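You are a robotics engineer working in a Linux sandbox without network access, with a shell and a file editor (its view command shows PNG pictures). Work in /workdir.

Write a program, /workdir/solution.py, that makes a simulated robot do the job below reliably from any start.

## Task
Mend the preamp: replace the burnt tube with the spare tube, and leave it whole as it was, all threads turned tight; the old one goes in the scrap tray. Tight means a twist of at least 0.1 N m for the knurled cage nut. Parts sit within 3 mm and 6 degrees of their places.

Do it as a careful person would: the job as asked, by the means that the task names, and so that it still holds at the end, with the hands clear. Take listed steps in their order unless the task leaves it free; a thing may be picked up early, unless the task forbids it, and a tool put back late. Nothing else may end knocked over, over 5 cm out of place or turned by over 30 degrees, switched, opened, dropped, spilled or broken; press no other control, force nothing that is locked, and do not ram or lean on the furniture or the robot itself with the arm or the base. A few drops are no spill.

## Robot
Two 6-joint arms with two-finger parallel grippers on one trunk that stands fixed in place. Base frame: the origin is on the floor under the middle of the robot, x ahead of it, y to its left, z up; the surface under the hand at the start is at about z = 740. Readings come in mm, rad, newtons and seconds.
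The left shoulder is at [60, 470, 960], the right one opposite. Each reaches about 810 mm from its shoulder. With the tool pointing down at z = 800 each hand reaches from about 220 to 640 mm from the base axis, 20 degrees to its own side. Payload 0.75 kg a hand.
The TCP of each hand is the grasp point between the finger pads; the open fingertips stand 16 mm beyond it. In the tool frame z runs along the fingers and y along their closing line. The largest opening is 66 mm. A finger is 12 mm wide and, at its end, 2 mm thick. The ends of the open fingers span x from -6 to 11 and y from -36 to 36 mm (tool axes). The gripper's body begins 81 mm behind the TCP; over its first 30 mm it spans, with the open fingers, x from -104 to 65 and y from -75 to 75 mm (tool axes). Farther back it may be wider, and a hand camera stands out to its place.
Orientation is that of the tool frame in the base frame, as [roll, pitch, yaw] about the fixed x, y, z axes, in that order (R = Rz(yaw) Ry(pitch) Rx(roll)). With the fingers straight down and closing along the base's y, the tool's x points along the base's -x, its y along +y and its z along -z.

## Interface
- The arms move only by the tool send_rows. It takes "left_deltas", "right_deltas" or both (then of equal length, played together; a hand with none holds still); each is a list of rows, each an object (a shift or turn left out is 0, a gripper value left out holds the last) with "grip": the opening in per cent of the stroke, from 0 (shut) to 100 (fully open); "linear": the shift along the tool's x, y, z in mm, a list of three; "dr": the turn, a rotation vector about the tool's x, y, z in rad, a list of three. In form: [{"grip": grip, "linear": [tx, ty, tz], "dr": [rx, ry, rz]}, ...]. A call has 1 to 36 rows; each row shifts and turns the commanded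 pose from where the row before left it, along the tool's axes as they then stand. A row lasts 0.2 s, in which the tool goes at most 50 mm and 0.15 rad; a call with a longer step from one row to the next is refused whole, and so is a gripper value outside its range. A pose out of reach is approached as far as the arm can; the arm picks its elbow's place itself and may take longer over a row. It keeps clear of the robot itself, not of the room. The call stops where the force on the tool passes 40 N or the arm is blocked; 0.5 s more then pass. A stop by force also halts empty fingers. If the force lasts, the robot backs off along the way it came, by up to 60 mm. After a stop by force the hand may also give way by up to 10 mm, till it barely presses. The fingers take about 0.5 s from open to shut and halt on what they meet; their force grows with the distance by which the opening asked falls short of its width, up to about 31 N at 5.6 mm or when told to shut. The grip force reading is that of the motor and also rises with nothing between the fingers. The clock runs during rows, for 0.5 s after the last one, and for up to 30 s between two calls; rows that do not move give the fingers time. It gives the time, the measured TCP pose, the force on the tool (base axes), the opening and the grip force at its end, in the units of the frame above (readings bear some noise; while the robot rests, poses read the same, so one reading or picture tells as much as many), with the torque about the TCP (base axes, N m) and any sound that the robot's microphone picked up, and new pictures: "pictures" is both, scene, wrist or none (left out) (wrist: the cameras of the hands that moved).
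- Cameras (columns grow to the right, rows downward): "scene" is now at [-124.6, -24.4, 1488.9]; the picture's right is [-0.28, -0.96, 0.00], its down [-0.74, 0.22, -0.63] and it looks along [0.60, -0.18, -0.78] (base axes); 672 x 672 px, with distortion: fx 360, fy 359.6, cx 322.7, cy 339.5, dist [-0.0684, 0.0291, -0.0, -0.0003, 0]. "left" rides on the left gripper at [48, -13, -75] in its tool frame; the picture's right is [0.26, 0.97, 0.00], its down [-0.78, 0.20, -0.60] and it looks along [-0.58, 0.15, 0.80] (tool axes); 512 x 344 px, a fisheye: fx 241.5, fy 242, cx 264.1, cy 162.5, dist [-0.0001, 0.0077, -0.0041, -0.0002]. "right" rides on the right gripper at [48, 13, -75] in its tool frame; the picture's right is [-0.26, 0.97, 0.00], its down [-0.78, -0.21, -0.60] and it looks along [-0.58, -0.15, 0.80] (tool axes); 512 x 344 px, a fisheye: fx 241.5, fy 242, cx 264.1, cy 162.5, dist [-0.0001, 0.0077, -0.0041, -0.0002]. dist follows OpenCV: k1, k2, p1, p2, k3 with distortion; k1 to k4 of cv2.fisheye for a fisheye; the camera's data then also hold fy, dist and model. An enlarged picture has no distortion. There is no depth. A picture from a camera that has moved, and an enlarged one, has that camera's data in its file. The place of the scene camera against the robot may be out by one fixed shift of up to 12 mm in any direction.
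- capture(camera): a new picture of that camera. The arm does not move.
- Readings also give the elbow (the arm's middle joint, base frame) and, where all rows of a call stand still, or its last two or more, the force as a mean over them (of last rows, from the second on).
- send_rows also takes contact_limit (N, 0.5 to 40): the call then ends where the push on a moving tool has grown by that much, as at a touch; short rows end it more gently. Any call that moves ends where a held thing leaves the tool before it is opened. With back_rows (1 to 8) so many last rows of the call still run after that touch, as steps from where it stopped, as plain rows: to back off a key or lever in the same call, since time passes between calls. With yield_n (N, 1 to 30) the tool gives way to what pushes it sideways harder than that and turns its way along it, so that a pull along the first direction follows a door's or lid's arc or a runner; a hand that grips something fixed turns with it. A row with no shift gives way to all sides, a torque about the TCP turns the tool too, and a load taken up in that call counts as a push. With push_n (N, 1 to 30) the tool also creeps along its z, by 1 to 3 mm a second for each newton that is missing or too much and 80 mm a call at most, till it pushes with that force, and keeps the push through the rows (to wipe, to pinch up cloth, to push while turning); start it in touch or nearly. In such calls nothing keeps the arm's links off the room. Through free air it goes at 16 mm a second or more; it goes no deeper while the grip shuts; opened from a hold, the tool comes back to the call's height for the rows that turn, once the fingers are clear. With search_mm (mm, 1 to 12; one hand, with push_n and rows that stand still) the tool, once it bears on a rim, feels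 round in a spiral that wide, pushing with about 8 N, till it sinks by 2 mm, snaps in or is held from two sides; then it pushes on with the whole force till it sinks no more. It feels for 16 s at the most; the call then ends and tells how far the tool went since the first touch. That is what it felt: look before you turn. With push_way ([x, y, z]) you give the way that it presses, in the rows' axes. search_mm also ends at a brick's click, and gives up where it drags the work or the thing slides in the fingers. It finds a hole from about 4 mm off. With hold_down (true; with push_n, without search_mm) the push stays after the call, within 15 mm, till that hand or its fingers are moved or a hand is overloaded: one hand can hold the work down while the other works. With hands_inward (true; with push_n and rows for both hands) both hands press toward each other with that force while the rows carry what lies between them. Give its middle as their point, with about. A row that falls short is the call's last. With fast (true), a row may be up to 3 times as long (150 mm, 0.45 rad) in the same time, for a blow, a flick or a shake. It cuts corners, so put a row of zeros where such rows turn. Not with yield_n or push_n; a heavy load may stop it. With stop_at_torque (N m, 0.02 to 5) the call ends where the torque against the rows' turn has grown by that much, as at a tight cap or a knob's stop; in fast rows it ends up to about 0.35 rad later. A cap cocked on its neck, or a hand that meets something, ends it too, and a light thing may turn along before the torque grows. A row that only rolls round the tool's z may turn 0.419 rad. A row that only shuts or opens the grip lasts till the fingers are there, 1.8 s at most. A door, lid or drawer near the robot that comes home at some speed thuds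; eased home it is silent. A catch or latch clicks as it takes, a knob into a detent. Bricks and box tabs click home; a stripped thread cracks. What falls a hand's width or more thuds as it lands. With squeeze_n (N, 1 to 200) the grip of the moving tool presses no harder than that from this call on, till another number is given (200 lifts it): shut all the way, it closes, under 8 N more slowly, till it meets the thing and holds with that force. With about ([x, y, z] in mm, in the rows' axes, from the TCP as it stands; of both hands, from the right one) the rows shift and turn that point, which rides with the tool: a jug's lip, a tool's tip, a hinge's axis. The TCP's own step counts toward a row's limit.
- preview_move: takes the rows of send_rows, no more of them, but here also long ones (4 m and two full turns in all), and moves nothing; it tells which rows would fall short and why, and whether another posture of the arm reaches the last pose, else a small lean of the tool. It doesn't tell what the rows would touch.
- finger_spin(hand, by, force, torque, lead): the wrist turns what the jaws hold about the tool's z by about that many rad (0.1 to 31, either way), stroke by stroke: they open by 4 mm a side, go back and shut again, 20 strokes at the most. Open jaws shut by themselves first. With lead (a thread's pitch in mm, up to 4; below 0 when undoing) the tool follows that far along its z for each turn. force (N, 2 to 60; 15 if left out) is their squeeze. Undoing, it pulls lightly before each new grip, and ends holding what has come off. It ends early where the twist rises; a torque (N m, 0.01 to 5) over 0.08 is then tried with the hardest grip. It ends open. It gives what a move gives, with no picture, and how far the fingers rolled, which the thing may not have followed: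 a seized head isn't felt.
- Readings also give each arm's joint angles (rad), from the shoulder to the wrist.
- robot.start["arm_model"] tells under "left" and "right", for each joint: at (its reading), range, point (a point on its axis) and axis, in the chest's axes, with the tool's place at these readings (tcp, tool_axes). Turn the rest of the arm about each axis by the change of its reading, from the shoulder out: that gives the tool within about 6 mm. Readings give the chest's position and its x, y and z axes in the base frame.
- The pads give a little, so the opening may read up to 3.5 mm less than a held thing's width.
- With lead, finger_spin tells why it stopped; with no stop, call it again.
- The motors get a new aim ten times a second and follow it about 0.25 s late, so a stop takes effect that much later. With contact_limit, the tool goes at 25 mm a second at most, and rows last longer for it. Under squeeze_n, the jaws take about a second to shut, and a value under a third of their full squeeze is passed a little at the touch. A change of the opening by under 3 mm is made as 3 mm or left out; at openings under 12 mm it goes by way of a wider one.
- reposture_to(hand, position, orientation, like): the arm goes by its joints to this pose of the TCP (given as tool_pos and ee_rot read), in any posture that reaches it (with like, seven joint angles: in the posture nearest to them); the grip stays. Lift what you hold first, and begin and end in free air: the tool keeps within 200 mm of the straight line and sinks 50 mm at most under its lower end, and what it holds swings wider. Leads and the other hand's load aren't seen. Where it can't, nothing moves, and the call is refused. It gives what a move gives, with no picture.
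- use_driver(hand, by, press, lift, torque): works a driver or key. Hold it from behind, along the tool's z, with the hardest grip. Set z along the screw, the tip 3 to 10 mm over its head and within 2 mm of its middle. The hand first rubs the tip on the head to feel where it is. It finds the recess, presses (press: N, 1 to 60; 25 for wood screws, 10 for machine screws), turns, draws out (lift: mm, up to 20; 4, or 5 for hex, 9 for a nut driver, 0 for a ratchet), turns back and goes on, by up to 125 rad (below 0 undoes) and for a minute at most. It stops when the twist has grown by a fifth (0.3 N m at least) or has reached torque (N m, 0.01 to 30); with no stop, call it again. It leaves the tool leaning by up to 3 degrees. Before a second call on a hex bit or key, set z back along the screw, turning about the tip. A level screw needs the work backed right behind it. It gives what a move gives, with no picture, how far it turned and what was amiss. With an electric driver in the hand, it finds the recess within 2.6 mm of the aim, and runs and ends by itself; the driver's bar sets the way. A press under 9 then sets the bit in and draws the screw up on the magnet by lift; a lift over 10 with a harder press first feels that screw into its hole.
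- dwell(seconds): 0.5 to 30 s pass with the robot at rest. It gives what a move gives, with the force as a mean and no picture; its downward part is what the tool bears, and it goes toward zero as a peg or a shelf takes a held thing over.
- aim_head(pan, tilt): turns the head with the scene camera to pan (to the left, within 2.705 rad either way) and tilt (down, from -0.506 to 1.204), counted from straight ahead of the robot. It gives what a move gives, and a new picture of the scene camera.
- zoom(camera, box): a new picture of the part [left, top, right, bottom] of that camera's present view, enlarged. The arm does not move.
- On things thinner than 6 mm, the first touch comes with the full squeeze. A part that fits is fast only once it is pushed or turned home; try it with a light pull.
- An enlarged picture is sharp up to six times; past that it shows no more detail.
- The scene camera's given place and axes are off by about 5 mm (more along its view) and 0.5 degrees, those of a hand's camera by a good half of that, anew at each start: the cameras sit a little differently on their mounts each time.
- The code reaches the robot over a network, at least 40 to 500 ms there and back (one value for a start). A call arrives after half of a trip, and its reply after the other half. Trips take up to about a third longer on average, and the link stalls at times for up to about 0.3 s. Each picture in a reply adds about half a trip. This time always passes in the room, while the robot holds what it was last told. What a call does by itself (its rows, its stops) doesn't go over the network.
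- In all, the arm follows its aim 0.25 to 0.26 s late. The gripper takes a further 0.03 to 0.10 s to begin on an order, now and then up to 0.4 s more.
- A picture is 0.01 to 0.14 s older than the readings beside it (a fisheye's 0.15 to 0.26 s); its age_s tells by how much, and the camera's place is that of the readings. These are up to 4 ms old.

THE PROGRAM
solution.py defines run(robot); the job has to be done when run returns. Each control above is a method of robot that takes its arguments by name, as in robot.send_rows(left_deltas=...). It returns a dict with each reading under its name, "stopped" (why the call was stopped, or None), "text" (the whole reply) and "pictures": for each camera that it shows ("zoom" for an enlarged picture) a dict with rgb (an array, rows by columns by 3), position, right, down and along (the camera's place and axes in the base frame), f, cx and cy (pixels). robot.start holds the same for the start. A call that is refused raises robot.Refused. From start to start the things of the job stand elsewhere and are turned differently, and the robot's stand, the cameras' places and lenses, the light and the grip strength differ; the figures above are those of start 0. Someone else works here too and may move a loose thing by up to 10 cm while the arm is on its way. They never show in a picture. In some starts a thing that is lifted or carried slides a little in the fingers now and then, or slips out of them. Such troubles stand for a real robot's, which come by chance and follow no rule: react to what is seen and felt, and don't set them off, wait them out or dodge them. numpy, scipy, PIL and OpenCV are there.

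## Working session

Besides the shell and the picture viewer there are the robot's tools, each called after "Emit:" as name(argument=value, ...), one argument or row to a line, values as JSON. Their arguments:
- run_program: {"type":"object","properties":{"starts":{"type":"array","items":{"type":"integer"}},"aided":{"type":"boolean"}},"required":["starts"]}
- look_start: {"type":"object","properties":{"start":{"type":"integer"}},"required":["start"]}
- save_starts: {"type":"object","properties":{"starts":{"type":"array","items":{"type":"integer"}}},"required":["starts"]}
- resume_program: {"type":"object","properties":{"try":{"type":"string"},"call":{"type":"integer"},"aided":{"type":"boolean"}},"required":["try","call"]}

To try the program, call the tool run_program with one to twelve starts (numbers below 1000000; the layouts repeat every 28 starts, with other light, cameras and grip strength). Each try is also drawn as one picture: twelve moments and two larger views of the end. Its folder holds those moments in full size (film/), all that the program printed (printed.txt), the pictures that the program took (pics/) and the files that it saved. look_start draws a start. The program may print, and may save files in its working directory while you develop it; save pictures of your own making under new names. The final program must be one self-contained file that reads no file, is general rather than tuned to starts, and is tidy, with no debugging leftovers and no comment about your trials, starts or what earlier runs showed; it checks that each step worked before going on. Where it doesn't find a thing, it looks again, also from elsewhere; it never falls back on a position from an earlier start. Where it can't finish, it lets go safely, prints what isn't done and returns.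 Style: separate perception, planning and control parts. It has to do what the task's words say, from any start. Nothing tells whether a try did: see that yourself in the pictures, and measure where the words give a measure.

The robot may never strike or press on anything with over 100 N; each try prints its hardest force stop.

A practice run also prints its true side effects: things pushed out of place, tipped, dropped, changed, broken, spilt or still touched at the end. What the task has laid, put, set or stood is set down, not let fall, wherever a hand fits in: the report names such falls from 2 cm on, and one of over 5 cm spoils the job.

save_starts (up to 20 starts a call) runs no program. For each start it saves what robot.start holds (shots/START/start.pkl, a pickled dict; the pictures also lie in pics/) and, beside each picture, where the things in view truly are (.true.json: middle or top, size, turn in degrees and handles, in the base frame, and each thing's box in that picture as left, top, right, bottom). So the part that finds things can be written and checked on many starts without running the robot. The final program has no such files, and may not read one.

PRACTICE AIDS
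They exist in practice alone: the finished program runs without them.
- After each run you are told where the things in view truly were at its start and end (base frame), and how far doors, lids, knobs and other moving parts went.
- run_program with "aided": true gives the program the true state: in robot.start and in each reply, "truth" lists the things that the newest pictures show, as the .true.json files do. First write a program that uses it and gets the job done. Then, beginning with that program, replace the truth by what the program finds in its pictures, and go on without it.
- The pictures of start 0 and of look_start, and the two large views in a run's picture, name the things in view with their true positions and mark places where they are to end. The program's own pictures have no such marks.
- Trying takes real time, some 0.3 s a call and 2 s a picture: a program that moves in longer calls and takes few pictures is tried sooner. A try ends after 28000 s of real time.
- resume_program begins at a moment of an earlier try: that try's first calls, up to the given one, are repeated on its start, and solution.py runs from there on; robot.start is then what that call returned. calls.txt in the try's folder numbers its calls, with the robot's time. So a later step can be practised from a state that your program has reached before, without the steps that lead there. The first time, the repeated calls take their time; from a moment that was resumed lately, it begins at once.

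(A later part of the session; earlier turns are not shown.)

```bash
cd /workdir; ls; wc -l src/*.py *.py
```

```text
__pycache__
bundle.py
cams1.pkl
cams2.pkl
dev.py
devrun.py
lib0.py
mont.py
pics
runs
shots
solution.py
src
src_v1
start0
t1.py
t10.py
t11.py
t12.py
t2.py
t3.py
t4.py
t5.py
t6.py
t7.py
t8.py
t9.py
    99 src/a_geom.py
   345 src/ba_vision.py
   193 src/bb_parts.py
   125 src/bc_find.py
   161 src/c_kin.py
   234 src/cc_plan.py
   332 src/d_hand.py
   160 src/e_bench.py
   189 src/f_job.py
    45 bundle.py
    20 dev.py
    87 devrun.py
    38 lib0.py
    14 mont.py
    11 solution.py
    23 t1.py
    16 t10.py
    25 t11.py
    38 t12.py
    17 t2.py
    15 t3.py
    24 t4.py
    31 t5.py
    27 t6.py
    34 t7.py
    12 t8.py
    23 t9.py
  2338 total
```

```bash
cd /workdir; cat runs/021_start2/printed.txt | cut -c1-220 | head -150; cat solution.py; cat devrun.py
```

```text
  #3 t3 go left [ 250.  550. 1080.] miss [ 1.4  0.8 -1.5] [-0.4  0.4  0.3] q [-0.39 -0.52  1.97 -0.    1.67 -0.4 ]
  #4 t8 go right [ 250. -550. 1080.] miss [ 1.9 -1.2 -2.1] [0.2 0.2 0.2] q [-0.4  -0.52  1.97 -0.    1.67 -0.39]
   fit#7 find_preamp n=887 s=0.72 [  7.8  -0.2 -12.2] [ 0.5  0.3 -0.2]
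  #7 t9 find_preamp True [455.46  68.57 740.  ] yaw -0.21 offset [-1.54  8.57  0.  ] fix [-3.3  6.2  9.8] [-0.5 -0.3  0. ]
  #8 t9 map_table 
   fit#10 search n=261 s=0.51 [8.6 1.6 0. ] [ 0.  -0.   2.6]
  #10 t9 search scrap tray True 
   fit#11 search n=117 s=0.84 [ 2.4 -3.7  0. ] [-0.   0.   5.4]
  #11 t9 search tube stand True 
   fit#12 search n=47 s=0.69 [-1.8 -4.5 -0. ] [-0.   0.  -6.7]
  #12 t9 search spare tube True [spare tube: est-true [ 1.7  0.9 -0.4] tilt 92.5/93 yaw 77.3/161.0 true [441.0, 367.0, 754.0]]
  #13 t14 go left [409. 520. 870.] miss [0.  0.6 0.7] [-0.  0.  0.] q [-0.11  0.42  1.68 -0.05  1.46 -0.1 ]
   fit#17 find_mount n=106 s=0.96 [ 1.4  1.8 -0.7] [ 0.1  0.1 -0. ]
   fit#17 find_mount n=116 s=0.98 [0.2 0.1 0. ] [ 0.  -0.1  0. ]
  #18 t20 go left [ 416.  129. 1010.] miss [-1.4  0.3  1.2] [-0.1 -0.5  0.2] q [0.76 0.48 1.02 0.01 1.62 0.76]
   fit#19 register n=532 s=0.79 [ -3.9   0.4 -11.5] [ 3.1  0.9 -3.2]
  #20 t23 go left [416. 129. 980.] miss [0.1 0.1 2.2] [-0.  -0.2 -0.1] q [ 0.78  0.54  1.05 -0.03  1.58 -0.32]
   fit#21 register n=403 s=0.75 [ 0.6  4.2 -1.1] [ 0.6  0.3 -0.7]
  #22 t28 go left [ 250.  550. 1080.] miss [-1.7 -1.5 -2.3] [-0.4  0.5  0.2] q [-0.32 -0.48  1.96 -0.03  1.7  -0.39]
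  #23 t32 go right [ 334. -120.  870.] miss [-0.3  0.6  1.7] [ 0.1 -0.2  0.2] q [ 1.09  0.5   1.55 -0.44  1.25 -1.09]
   fit#27 find_mount n=120 s=0.78 [-2.7 -2.8  5.4] [ 0.1  0.  -0.1]
   fit#27 find_mount n=120 s=0.94 [ 0.1 -0.   0. ] [ 0.  -0.1 -0. ]
  #28 t40 go right [ 415.    9. 1010.] miss [0.1 2.2 7.5] [ 0.8 -0.5 -0. ] q [0.93 0.67 0.74 0.   1.39 0.93]
   fit#29 register n=732 s=0.70 [-12.  -12.9 -14.6] [0.4 4.5 0.5]
  #30 t43 go right [415.   9. 980.] miss [-0.6 -1.9 -0.6] [-0.4 -0.1  0.2] q [ 0.89  0.75  0.7   0.07  1.48 -0.15]
   fit#31 register n=508 s=0.67 [ 0.3 -0.6 -0.4] [-0.2  0.1  1.1]
CHECKPOINT orient call 31 t 42.8
  #33 t49 go right [455. -19. 947.] miss [-1.3  1.5  4.4] [ 0.5 -0.2 -0.2] q [0.81 0.81 0.7  0.07 1.46 2.79]
   fit#34 register n=384 s=0.74 [ 0.5  0.4 -1.1] [-0.2  0.3 -0.7]
  #35 t51 glide True miss [-1.5 -0.4 -2.9] [-0.6  0.1  0.4] F [-0.9 -2.9  3.7]
   fit#36 register n=369 s=0.76 [-0.9  0.5  0.5] [ 0.3 -0.1  0.4]
  #37 t53 glide True miss [0.  1.1 0.6] [ 0.4  0.2 -0.1] F [2.1 1.5 5.1]
  #40 t56 settle [ 0.6 -0.1  1.4] [-0.2  0.1  0.1]
  #42 t61 roll 5.61 -> 2.79 open 18.5 T -0.03 pos [454.27 -20.3  891.89]
  #43 t62 press [0. 0. 5.] -> 4.6 open 18.5 F [-14.9 -15.  -19.9]
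  #44 t66 roll -5.59 -> -2.79 open 29.4 T -0.02 pos [454.19 -20.67 900.6 ]
  #46 t68 settle [-0.5 -0.1  0.5] [ 0.5 -0.5 -0.4]
  #48 t73 roll 5.59 -> 2.79 open 18.5 T -0.03 pos [454.83 -20.14 894.78]
  #49 t74 press [0. 0. 5.] -> 3.4 open 18.2 F [  5.1   5.  -13.9]
  #50 t78 roll -5.59 -> -2.79 open 29.4 T 0.00 pos [456.03 -19.8  900.78]
  #54 t82 settle [-0.9 -1.4 -1.8] [ 0.3 -0.6 -0. ]
   #56 send_rows: stopped in row 6 (right hand): the held thing left the tool; the commanded pose is now the measured one []
  #56 t85 roll 5.60 -> -1.14 open 0.0 T -0.05 pos [447.7   -7.75 896.6 ]
  #57 t86 press [0. 0. 5.] -> 21.2 open 0.0 F [ 2.4  2.4 -5.5]
  #58 t88 glide True miss [0.9 0.6 0.2] [ 0.4 -0.6  0.4] F [20.8 22.7  3.6]
Traceback (most recent call last):
  File "solution.py", line 6, in run
    for nut in b.nuts: w.unscrew(nut)
                       ~~~~~~~~~^^^^^
  File "/workdir/src/f_job.py", line 188, in unscrew
    self.check_hold(hand)
    ~~~~~~~~~~~~~~~^^^^^^
  File "/workdir/src/f_job.py", line 113, in check_hold
    raise Setback(f"the {hand.held.name} has left the fingers")
dev.Setback: the right nut has left the fingers
import sys; sys.path.insert(0,'/workdir')
from devrun import *
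def run(robot):
    robot,w=begin(robot); b=w.bench
    w.orient(); checkpoint(w,'orient')
    for nut in b.nuts: w.unscrew(nut)
    checkpoint(w,'nuts')
    w.park(b.cage,105); checkpoint(w,'cage')
    w.park(b.bar,45); checkpoint(w,'bar')
    v=b.scene_view(np.vstack([t.corners for t in b.tubes])); print([mottle(v,t) for t in b.tubes])
    checkpoint(w,'open')
import dev
from dev import *
import time, traceback
class Logged:
    def __init__(s,r):
        s._r=r; s.start=r.start; s.Refused=r.Refused; s.n=0; s.truth={}; s.t=r.start.get('time',0); s.note(r.start)
    def note(s,r):
        seen={}
        for t in r.get('truth',[]):
            if 'centre' in t: seen.setdefault(t['name'],[]).append(t)
        s.truth.update(seen); s.fresh=set(seen) if 'truth' in r else getattr(s,'fresh',set())
    def __getattr__(s,name):
        def f(**kw):
            t0=time.time(); r=getattr(s._r,name)(**kw); s.n+=1
            open('timing.txt','a').write(f"{s.n} {name} {time.time()-t0:.2f} {r.get('time',0)} {t0:.2f}\n")
            s.note(r)
            if 'time' in r: s.t=r['time']
            extra=[l for l in r['text'].split('\n') if not l.startswith(('left_','right_','chest','head','time','left joints','right joints')) and 'times;' not in l and 'stops so far' not in l and l!='taken' and l!=r['stopped']]
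            if extra or r['stopped']: print(f'   #{s.n} {name}:',r['stopped'],extra)
            return r
        return f
ROBOT=[None]
def fmt(tw): return f"{tw[:3].round(1)} {np.degrees(tw[3:]).round(1)}"
NAMES={'cage':'tube cage','preamp':'tube preamp','right nut':'knurled cage nut','left nut':'knurled cage nut','tube':'burnt tube','leaflet':'preamp leaflet'}
OFF=[np.zeros(3)]
def versus(thing):
    """estimate minus truth (less the world offset)"""
    r=ROBOT[0]; name=NAMES.get(thing.name,thing.name); ts=r.truth.get(name)
    if not ts or thing.place is None or name not in r.fresh: return ''
    m=thing.middle-OFF[0]; t=min(ts,key=lambda t:norm(m-t['centre']))
    tilt=np.degrees(np.arccos(np.clip(thing.frame[2,2],-1,1)))
    yaw=np.degrees(yaw_of(thing.spot if isinstance(thing,Tube) and tilt>60 else thing.frame))
    return f"[{thing.name}: est-true {(m-t['centre']).round(1)} tilt {tilt:.1f}/{t['tilt']} yaw {yaw:.1f}/{t['yaw']} true {t['centre']}]"
def instrument():
    fe=dev.fit_edges
    def fit(view,bodies,others,pivot,spread,*a,**k):
        f=fe(view,bodies,others,pivot,spread,*a,**k); n=ROBOT[0].n; who=sys._getframe(1).f_code.co_name
        print(f'   fit#{n} {who} n={f.count} s={f.support:.2f} {fmt(f.twist)}')
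        try:
            im=overlay(view,[(s,f.motion@fr) for s,fr in bodies],others,scale=1.5 if view.fisheye else 1)
            cv2.imwrite(f'fit{n:03}.jpg',label(im,f'{n} {who} {f.support:.2f}')[:,:,::-1])
            v=copy.copy(view); v.tones=None; pickle.dump((v,bodies,others,pivot,spread),open(f'fit{n:03}.pkl','wb'))
        except Exception as e: print('overlay',e)
        return f
    dev.fit_edges=fit
    def wrapm(cls,name,show):
        if not hasattr(cls,name): return
        g=getattr(cls,name)
        def h(*a,**k):
            r=g(*a,**k); t=show(r,*a,**k)
            if t is not None: print(f'  #{ROBOT[0].n} t{ROBOT[0].t:.0f} {name} {t}')
            return r
        setattr(cls,name,h)
    def pre(r,b):
        t=ROBOT[0].truth.get('burnt tube')
        if r and t and not OFF[0].any(): OFF[0]=np.r_[b.preamp.frame[:2,3]-t[0]['centre'][:2],0]
        return f"{r} {b.preamp.frame[:3,3] if r else ''} yaw {np.degrees(yaw_of(b.preamp.frame)) if r else 0:.2f} offset {OFF[0]} fix {fmt(twist_between(b.wide.frame,b.scene_fix@b.wide.frame))}"
    wrapm(Bench,'find_preamp',pre)
    wrapm(Bench,'map_table',lambda r,b: versus(b.leaflet))
    wrapm(Bench,'search',lambda r,b,t,*a,**k: f'{t.name} {r} {versus(t)}')
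    wrapm(Bench,'locate',lambda r,b,h,t,*a,**k: f'{r} {versus(t)}')
    wrapm(Bench,'measure_hold',lambda r,b,h,*a,**k: f'{r} open {h.opening} {versus(h.held)}')
    wrapm(Arm,'settle',lambda r,*a,**k: fmt(r))
    wrapm(Arm,'press',lambda r,h,f,*a,**k: f'{f} -> {r:.1f} open {h.opening} F {h.force}')
    wrapm(Arm,'roll',lambda r,h,a,*b,**k: f'{a:.2f} -> {h.wrist:.2f} open {h.opening} T {h.torque@h.frame[:3,2]:.2f} pos {h.position}')
    wrapm(Arm,'glide',lambda r,h,*g,**k: f'{r} miss {fmt(h.miss(h.within_reach(g[-1])))} F {h.force}')
    wrapm(Worker,'go',lambda r,w,h,g,*a,**k: f'{h.side} {g[:3,3].round()} miss {fmt(h.miss(h.within_reach(g)))} q {h.joints}')
    def sp(c):
        if c is None: return 'NONE'
        def d(f):
            t=f@c.grasp; q=c.hand.model.postures(t[None])[0]
            return f"{t[:3,3].round()} lean {np.degrees(np.arccos(-t[2,2])):.0f} az {np.degrees(np.arctan2(-t[1,2],-t[0,2])):.0f} cam{'up' if t[2,0]>0 else 'dn'} e{q[2]:.1f} r{q[3]:.1f}"
        return f"{c.hand.side[0]} {c.cost:.1f}: {d(c.start)} -> {d(c.goal)}"
    wrapm(Worker,'plan',lambda r,*a,**k: sp(r))
def checkpoint(w,tag):
    link=w.link; r=link.robot; rep=link.reply; link.robot=None; link.reply=None
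    pickle.dump((r.n,w,OFF[0]),open(f'ck_{tag}.pkl','wb')); link.robot=r; link.reply=rep
    print('CHECKPOINT',tag,'call',r.n,'t',r.t)
def begin(robot,path=None):
    robot=ROBOT[0]=Logged(robot); instrument()
    if path is None: return robot,getattr(dev,'Job',Worker)(robot)
    robot.n,w,OFF[0]=pickle.load(open('/workdir/runs/'+path,'rb')); w.link.robot=robot; w.link.reply=robot.start
    w.__class__=getattr(dev,'Job',Worker)
    return robot,w
def tshow(*names):
    for n in names:
        for t in ROBOT[0].truth.get(n,[]): print('   truth',n,t['centre'],t['yaw'],t['tilt'],t['foot_top_z'],'' if n in ROBOT[0].fresh else 'OLD')
```

```bash
cd /workdir; cat src/a_geom.py src/ba_vision.py
```

```text
import itertools

import cv2
import numpy as np
from scipy.optimize import least_squares
from scipy.spatial import ConvexHull
from scipy.spatial.transform import Rotation


class Setback(Exception):
    """A step did not work."""


# ======================================================================
# Geometry helpers (mm, rad; poses are 4x4 matrices)
# ======================================================================

X, Y, Z = np.eye(3)
DEG = np.pi / 180
DOWN = np.diag([-1.0, 1.0, -1.0])


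def rot(vector):
    return Rotation.from_rotvec(np.array(vector, float)).as_matrix()


def rotvec(matrix):
    return Rotation.from_matrix(matrix).as_rotvec()


def pose(position=(0, 0, 0), rotation=np.eye(3)):
    result = np.eye(4)
    result[:3, :3] = rotation
    result[:3, 3] = position
    return result


def inv(frame):
    return pose(-frame[:3, :3].T @ frame[:3, 3], frame[:3, :3].T)


def carry(frame, points):
    return np.asarray(points, float) @ frame[:3, :3].T + frame[:3, 3]


def shifted(frame, shift):
    return pose(shift) @ frame


def twist_pose(twist, pivot):
    """The motion that turns by twist[3:] about pivot and shifts by twist[:3]."""
    turn = rot(twist[3:])
    return pose(pivot - turn @ pivot + twist[:3], turn)


def twist_between(start, end):
    return np.r_[end[:3, 3] - start[:3, 3], rotvec(end[:3, :3] @ start[:3, :3].T)]


def unit(vectors):
    vectors = np.asarray(vectors, float)
    return vectors / (np.linalg.norm(vectors, axis=-1, keepdims=True) + 1e-12)


def norm(vector):
    return float(np.linalg.norm(vector))


def wrap(angle, period=2 * np.pi):
    return (angle + period / 2) % period - period / 2


def ramp(values, zero, one):
    return np.clip((values - zero) / (one - zero), 0, 1)


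def lattice(xs, ys, zs, spacing):
    """Points that fill a box, its faces included; each extent is a pair of limits or one number."""
    lines = [np.linspace(np.min(extent), np.max(extent), int(np.ceil(np.ptp(extent) / spacing)) + 1)
             for extent in (xs, ys, zs)]
    return np.stack(np.meshgrid(*lines, indexing="ij"), -1).reshape(-1, 3)


def angles(count):
    return np.linspace(-np.pi, np.pi, count, endpoint=False)


def yaw_of(frame):
    return float(np.arctan2(frame[1, 0], frame[0, 0]))


def flat(position, yaw):
    return pose(position, rot(Z * yaw))


def upright(position, yaw, pitch=0.0):
    """A tool pose that points down, turned by yaw and then leaned by pitch about its closing line."""
    return pose(position, rot(Z * yaw) @ DOWN @ rot(Y * pitch))


# ======================================================================
# Perception: cameras, solid models and edge fitting
# ======================================================================


class View:
    """One picture with its lens and its pose in the base frame."""

    def __init__(self, picture):
        self.rgb = np.asarray(picture["rgb"])
        self.height, self.width = self.rgb.shape[:2]
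        axes = np.array([picture["right"], picture["down"], picture["along"]], float).T
        self.frame = pose(picture["position"], Rotation.from_matrix(axes).as_matrix())
        self.focal = np.array([picture["f"], picture.get("fy", picture["f"])], float)
        self.centre = np.array([picture["cx"], picture["cy"]], float)
        self.fisheye = picture.get("model") == "fisheye"
        self.dist = np.zeros(5)
        given = np.asarray(picture.get("dist", []), float)
        self.dist[:len(given)] = given
        self.tones = cv2.GaussianBlur(np.sqrt(self.rgb.astype(np.float32) / 255), (0, 0), 0.7)

    @property
    def eye(self):
        return self.frame[:3, 3]

    def _gain(self, square):
        k = self.dist
        if self.fisheye:
            return 1 + square * (k[0] + square * (k[1] + square * (k[2] + square * k[3])))
        return 1 + square * (k[0] + square * (k[1] + square * k[4]))

    def _skew(self, plane):
        x, y = plane[..., 0], plane[..., 1]
        p, q = self.dist[2:4]
        square = x * x + y * y
        return np.stack([2 * p * x * y + q * (square + 2 * x * x),
                         2 * q * x * y + p * (square + 2 * y * y)], -1)

    def project(self, points):
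        local = carry(inv(self.frame), points)
        if self.fisheye:
            radius = np.linalg.norm(local[..., :2], axis=-1, keepdims=True) + 1e-9
            angle = np.minimum(np.arctan2(radius, local[..., 2:]), 1.7)
            plane = local[..., :2] / radius * angle * self._gain(angle ** 2)
        else:
            plane = np.clip(local[..., :2] / np.maximum(local[..., 2:], 1e-3), -4, 4)
            plane = plane * self._gain((plane ** 2).sum(-1, keepdims=True)) + self._skew(plane)
        return plane * self.focal + self.centre

    def rays(self, pixels):
        seen = (np.asarray(pixels, float) - self.centre) / self.focal
        plane = seen
        for _ in range(6):
            skew = 0 if self.fisheye else self._skew(plane)
            plane = (seen - skew) / self._gain((plane ** 2).sum(-1, keepdims=True))
        if self.fisheye:
            angle = np.linalg.norm(plane, axis=-1, keepdims=True) + 1e-9
            local = np.concatenate([plane / angle * np.sin(angle), np.cos(angle)], -1)
        else:
            local = unit(np.concatenate([plane, np.ones_like(plane[..., :1])], -1))
        return local @ self.frame[:3, :3].T

    def on_level(self, pixels, height):
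        rays = self.rays(pixels)
        return self.eye + rays * (height - self.eye[2]) / rays[..., 2:]

    def shows(self, pixels, margin=4):
        pixels = np.asarray(pixels)
        inside = ((pixels > margin) & (pixels < np.array([self.width, self.height]) - 1 - margin)).all(-1)
        if self.fisheye:
            inside &= np.linalg.norm(pixels - [self.width / 2, self.height / 2], axis=-1) < 0.48 * self.width
        return inside

    def box_round(self, points, margin, least):
        """A square of the picture, for enlarging, that holds the points; None where it would be too large."""
        pixels = self.project(points)
        low, high = pixels.min(0), pixels.max(0)
        half = max((high - low).max() / 2 + margin, least / 2)
        if half > 0.4 * self.height:
            return None
        middle = np.clip((low + high) / 2, half, np.array([self.width, self.height]) - half)
        return [int(edge) for edge in (*(middle - half), *(middle + half))]

    def sample(self, pixels, image=None):
        pixels = np.asarray(pixels, np.float32)
        return cv2.remap(self.tones if image is None else image, pixels[..., 0], pixels[..., 1],
                         cv2.INTER_LINEAR, borderMode=cv2.BORDER_REPLICATE)


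def tone(red, green, blue):
    return np.sqrt(np.array([red, green, blue]) / 255)


UNKNOWN = np.full(3, np.nan)


class Box:
    def __init__(self, xs, ys, zs, colour, fillet=0.0, weight=1.0):
        self.low, self.high = self.bounds = np.sort(np.array([xs, ys, zs], float)).T
        self.colour, self.fillet, self.weight = colour, fillet, weight

    def hit(self, eye, rays):
        first, second = (self.low - eye) / rays, (self.high - eye) / rays
        near, far = np.minimum(first, second).max(1), np.maximum(first, second).min(1)
        return np.where((near < far) & (near > 0), near, np.inf)

    def distance(self, points):
        return _outside(np.maximum(self.low - points, points - self.high))

    def edges(self, eye, spacing):
        low, high = self.low + self.fillet, self.high - self.fillet
        points, ways = [], []
        for axis in range(3):
            count = int((high[axis] - low[axis] - 2) / spacing) + 1
            steps = low[axis] + (high[axis] - low[axis]) * (np.arange(count) + 1) / (count + 1)
            for first in (low, high):
                for second in (low, high):
                    line = np.empty((count, 3))
                    line[:, axis] = steps
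                    line[:, axis - 1], line[:, axis - 2] = first[axis - 1], second[axis - 2]
                    points.append(line)
                    ways.append(np.tile(np.eye(3)[axis], (count, 1)))
        return _rounded(np.vstack(points), np.vstack(ways), eye, (low + high) / 2, self.fillet)


class Cylinder:
    """Upright in its part's frame."""

    def __init__(self, x, y, radius, zs, colour, fillet=0.0, weight=1.0):
        self.middle, self.radius, self.zs = np.array([x, y], float), radius, zs
        self.bounds = np.array([(x - radius, y - radius, zs[0]), (x + radius, y + radius, zs[1])])
        self.colour, self.fillet, self.weight = colour, fillet, weight

    def hit(self, eye, rays):
        offset = eye[:2] - self.middle
        a, b = (rays[:, :2] ** 2).sum(1) + 1e-12, rays[:, :2] @ offset
        square = b * b - a * (offset @ offset - self.radius ** 2)
        root = np.sqrt(np.maximum(square, 0))
        first, second = (self.zs[0] - eye[2]) / rays[:, 2], (self.zs[1] - eye[2]) / rays[:, 2]
        near = np.maximum((-b - root) / a, np.minimum(first, second))
        far = np.minimum((-b + root) / a, np.maximum(first, second))
        return np.where((square > 0) & (near < far) & (near > 0), near, np.inf)

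    def distance(self, points):
        radial = np.linalg.norm(points[..., :2] - self.middle, axis=-1) - self.radius
        return _outside(np.stack([radial, np.maximum(self.zs[0] - points[..., 2], points[..., 2] - self.zs[1])], -1))

    def edges(self, eye, spacing):
        radius, low, high = self.radius - self.fillet, self.zs[0] + self.fillet, self.zs[1] - self.fillet
        around = angles(max(10, int(8 * self.radius / spacing)))
        ring = np.c_[np.cos(around), np.sin(around), 0 * around]
        axis = np.r_[self.middle, 0]
        points = [axis + ring * radius + Z * level for level in (low, high)]
        ways = [np.cross(Z, ring)] * 2
        offset = eye[:2] - self.middle
        count = int((high - low) / spacing)
        if norm(offset) > 1.2 * self.radius and count:
            levels = low + (high - low) * (np.arange(count) + 0.5) / count
            for sign in (-1, 1):
                angle = np.arctan2(offset[1], offset[0]) + sign * np.arccos(self.radius / norm(offset))
                points.append(axis + radius * np.array([np.cos(angle), np.sin(angle), 0]) + np.outer(levels, Z))
                ways.append(np.tile(Z, (count, 1)))
        return _rounded(np.vstack(points), np.vstack(ways), eye, axis + Z * (low + high) / 2, self.fillet)


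class Hull:
    """A convex body; the ridges, pairs of corner numbers, are the edges that may be fitted."""

    fillet = 0.0

    def __init__(self, corners, colour=UNKNOWN, ridges=()):
        self.corners, self.colour, self.ridges = np.array(corners, float), colour, ridges
        self.bounds, self.weight = self.corners, 1.0 if ridges else 0.0
        self.planes = np.unique(ConvexHull(self.corners).equations.round(6), axis=0)

    def hit(self, eye, rays):
        slope = rays @ self.planes[:, :3].T
        reach = -(self.planes[:, :3] @ eye + self.planes[:, 3]) / np.where(slope == 0, 1e-12, slope)
        near, far = np.where(slope < 0, reach, -np.inf).max(1), np.where(slope < 0, np.inf, reach).min(1)
        return np.where((near < far) & (far > 0), np.maximum(near, 0), np.inf)

    def distance(self, points):
        return (points @ self.planes[:, :3].T + self.planes[:, 3]).max(-1)

    def edges(self, eye, spacing):
        points, ways = [], []
        for ridge in self.ridges:
            start, end = self.corners[list(ridge)]
            count = int(norm(end - start) / spacing) + 1
            points.append(start + np.outer((np.arange(count) + 1) / (count + 1), end - start))
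            ways.append(np.tile(unit(end - start), (count, 1)))
        return _rounded(np.vstack(points), np.vstack(ways), eye, self.corners.mean(0), 0.0)


def _outside(excess):
    """The signed distance from a body, given by how far points exceed it along each of its axes."""
    return np.linalg.norm(np.maximum(excess, 0), axis=-1) + np.minimum(excess.max(-1), 0)


def _rounded(points, ways, eye, middle, fillet):
    """Edge points moved out to where a rounded edge shows its outline."""
    outward = unit(np.cross(ways, points - eye))
    outward *= np.sign(((points - middle) * outward).sum(1, keepdims=True) + 1e-9)
    return points + outward * fillet, ways, outward


def cast(eye, rays, scene, backdrop):
    """Depth and nominal colour of what each ray meets; scene is a list of (solids, pose)."""
    depth, colour = np.full(len(rays), np.inf), np.tile(backdrop, (len(rays), 1))
    for solids, frame in scene:
        local_eye, local_rays = carry(inv(frame), eye), rays @ frame[:3, :3] + 1e-12
        for solid in solids:
            reach = solid.hit(local_eye, local_rays)
            nearer = reach < depth
            depth[nearer], colour[nearer] = reach[nearer], solid.colour
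    return depth, colour


def visible_edges(view, bodies, others, backdrop):
    """Points, directions, expected colour steps and weights of the bodies' visible edges."""
    found = []
    for solids, frame in bodies:
        eye = carry(inv(frame), view.eye)
        spacing = float(np.clip(6 * norm(eye) / view.focal[0], 1.5, 4.0))
        for solid in solids:
            if solid.weight:
                points, ways, outward = solid.edges(eye, spacing)
                found.append(np.c_[carry(frame, points), ways @ frame[:3, :3].T, outward @ frame[:3, :3].T,
                                   np.tile([solid.fillet, solid.weight], (len(points), 1))])
    found = np.vstack(found)
    found = found[view.shows(view.project(found[:, :3]))]
    points, ways, outward, fillet, weight = found[:, :3], found[:, 3:6], found[:, 6:9], found[:, 9], found[:, 10]
    distance = np.linalg.norm(points - view.eye, axis=1)
    aside = (np.maximum(1.3 * distance / view.focal[0], 0.3) + 0.5 * fillet)[:, None]
    scene = list(bodies) + list(others)
    inner_depth, inner = cast(view.eye, unit(points - outward * aside - view.eye), scene, backdrop)
    outer_depth, outer = cast(view.eye, unit(points + outward * aside - view.eye), scene, backdrop)
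    slack = 2 + 5 * aside[:, 0]
    keep = (np.abs(inner_depth - distance) < slack + 4) & (outer_depth > distance - slack)
    keep &= np.linalg.norm(np.nan_to_num(outer - inner), axis=1) > 0.12
    keep &= np.abs((unit(points - view.eye) * ways).sum(1)) < 0.96
    return points[keep], outward[keep], ways[keep], (outer - inner)[keep], weight[keep]


class Fit:
    """The motion about a pivot that brings a model onto the picture, and how well it lies there."""

    def __init__(self, twist, pivot, covariance, count, support):
        self.twist, self.motion, self.covariance = twist, twist_pose(twist, pivot), covariance
        self.count, self.support = count, support

    def holds(self, support=0.5, count=12):
        return self.support >= support and self.count >= count


def edge_responses(view, points, outward, ways, steps, reach):
    """For each edge point, how well the picture shows its colour step at offsets across the edge."""
    pixels = view.project(points)
    along = unit(view.project(points + 0.1 * ways) - pixels)
    across = along[:, ::-1] * [1, -1]
    across *= np.sign(((view.project(points + 0.1 * outward) - pixels) * across).sum(1, keepdims=True))
    offsets = np.arange(-reach - 1, reach + 1.25, 0.5)
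    lines = pixels[:, None] + offsets[None, :, None] * across[:, None]
    profile = sum(view.sample(lines + side * along[:, None]) for side in (-1, 0, 1)) / 3
    change = profile[:, 4:] - profile[:, :-4]
    response = np.maximum((change * unit(steps)[:, None]).sum(-1), 0)
    response *= (response / (np.linalg.norm(change, axis=-1) + 1e-6)) ** 2
    return pixels, across, offsets[2:-2], response


def edge_peaks(offsets, response, count=3):
    """The strongest local maxima of each response: their offsets and strengths (0 to 1)."""
    before, here, after = response[:, :-2], response[:, 1:-1], response[:, 2:]
    height = np.where((here >= before) & (here > after), here, 0)
    place = offsets[1:-1] + 0.25 * (before - after) / np.minimum(before - 2 * here + after, -1e-9)
    best = np.argsort(-height, axis=1)[:, :count]
    height, place = np.take_along_axis(height, best, 1), np.take_along_axis(place, best, 1)
    strength = height ** 2 / (height ** 2 + 0.04 ** 2) * height / (height[:, :1] + 1e-9) ** 0.5 / (height + 1e-9) ** 0.5
    return np.where(height > 0, place, 0), strength


def fit_edges(view, bodies, others, pivot, spread, reaches=(8, 5, 3), backdrop=None, start=None):
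    """Moves the bodies together till their edges lie on those of the picture.

    spread is the prior: standard deviations (or a covariance) of shift and turn about pivot.
    """
    backdrop = WOOD if backdrop is None else backdrop
    spread = np.asarray(spread, float)
    covariance = spread if spread.ndim == 2 else np.diag(spread ** 2)
    prior = np.linalg.inv(covariance)
    twist = np.zeros(6) if start is None else np.r_[carry(start, pivot) - pivot, rotvec(start[:3, :3])]
    for reach in reaches:
        moved = [(solids, twist_pose(twist, pivot) @ frame) for solids, frame in bodies]
        points, outward, ways, steps, weight = visible_edges(view, moved, others, backdrop)
        if len(points) < 6:
            return Fit(np.zeros(6), pivot, covariance, len(points), 0.0)
        pixels, across, offsets, response = edge_responses(view, points, outward, ways, steps, reach)
        place, strength = edge_peaks(offsets, response)
        slope = np.stack([((view.project(points + 0.01 * axis) - pixels) * across).sum(1) * 100
                          for axis in np.eye(3)], 1)
        jacobian = np.c_[slope, np.cross(points - pivot - twist[:3], slope)]
        worth = 0.5 / (1 + len(points) / 120)
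        step = np.zeros(6)
        for width in np.geomspace(0.6 * reach, max(0.7, 0.2 * reach), 8):
            miss = place - (jacobian @ step)[:, None]
            belief = strength * np.exp(-0.5 * (miss / width) ** 2)
            belief /= belief.sum(1, keepdims=True) + 0.15
            share = belief.sum(1)
            goal = (belief * place).sum(1) / (share + 1e-9)
            trust = worth * share * weight
            information = jacobian.T @ (jacobian * trust[:, None]) + prior
            step = np.linalg.solve(information, jacobian.T @ (trust * goal) - prior @ twist)
        twist = twist + step
    support = float(np.average((strength * (np.abs(miss) < 1.3)).max(1), weights=weight))
    return Fit(twist, pivot, np.linalg.inv(information), len(points), support)


def search_edges(view, bodies, others, pivot, reach, rolls=(0.0,), backdrop=None, stride=2.0):
    """The turn about the camera that lays the bodies best on the picture, within reach pixels."""
    backdrop = WOOD if backdrop is None else backdrop
    points, outward, _, steps, weight = visible_edges(view, bodies, others, backdrop)
    if len(points) < 6:
        return np.eye(4)
    chosen = slice(None, None, 1 + len(points) // 260)
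    points, outward, steps, weight = points[chosen], outward[chosen], unit(steps[chosen]), weight[chosen]
    across = unit(view.project(points + 0.1 * outward) - view.project(points)) * stride
    soft = cv2.GaussianBlur(view.tones, (0, 0), 0.5 * stride)
    sight = unit(pivot - view.eye)
    first = unit(np.cross(sight, view.frame[:3, 1]))
    aside = np.arange(-reach, reach + stride / 2, stride) / view.focal[0]
    turns = Rotation.from_rotvec((aside[:, None, None] * first + aside[None, :, None] * np.cross(sight, first))
                                 .reshape(-1, 3)).as_matrix()
    best = (-1.0, np.eye(3))
    for roll in rolls:
        rolled = turns @ rot(sight * roll)
        pixels = view.project((points - view.eye) @ rolled.transpose(0, 2, 1) + view.eye)
        change = view.sample(pixels + across, soft) - view.sample(pixels - across, soft)
        response = np.maximum((change * steps).sum(-1), 0)
        response *= (response / (np.linalg.norm(change, axis=-1) + 1e-6)) ** 2
        score = (response ** 2 / (response ** 2 + 0.07 ** 2) * weight).sum(1)
        if score.max() > best[0]:
            best = (score.max(), rolled[score.argmax()])
    return pose(view.eye - best[1] @ view.eye, best[1])
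```

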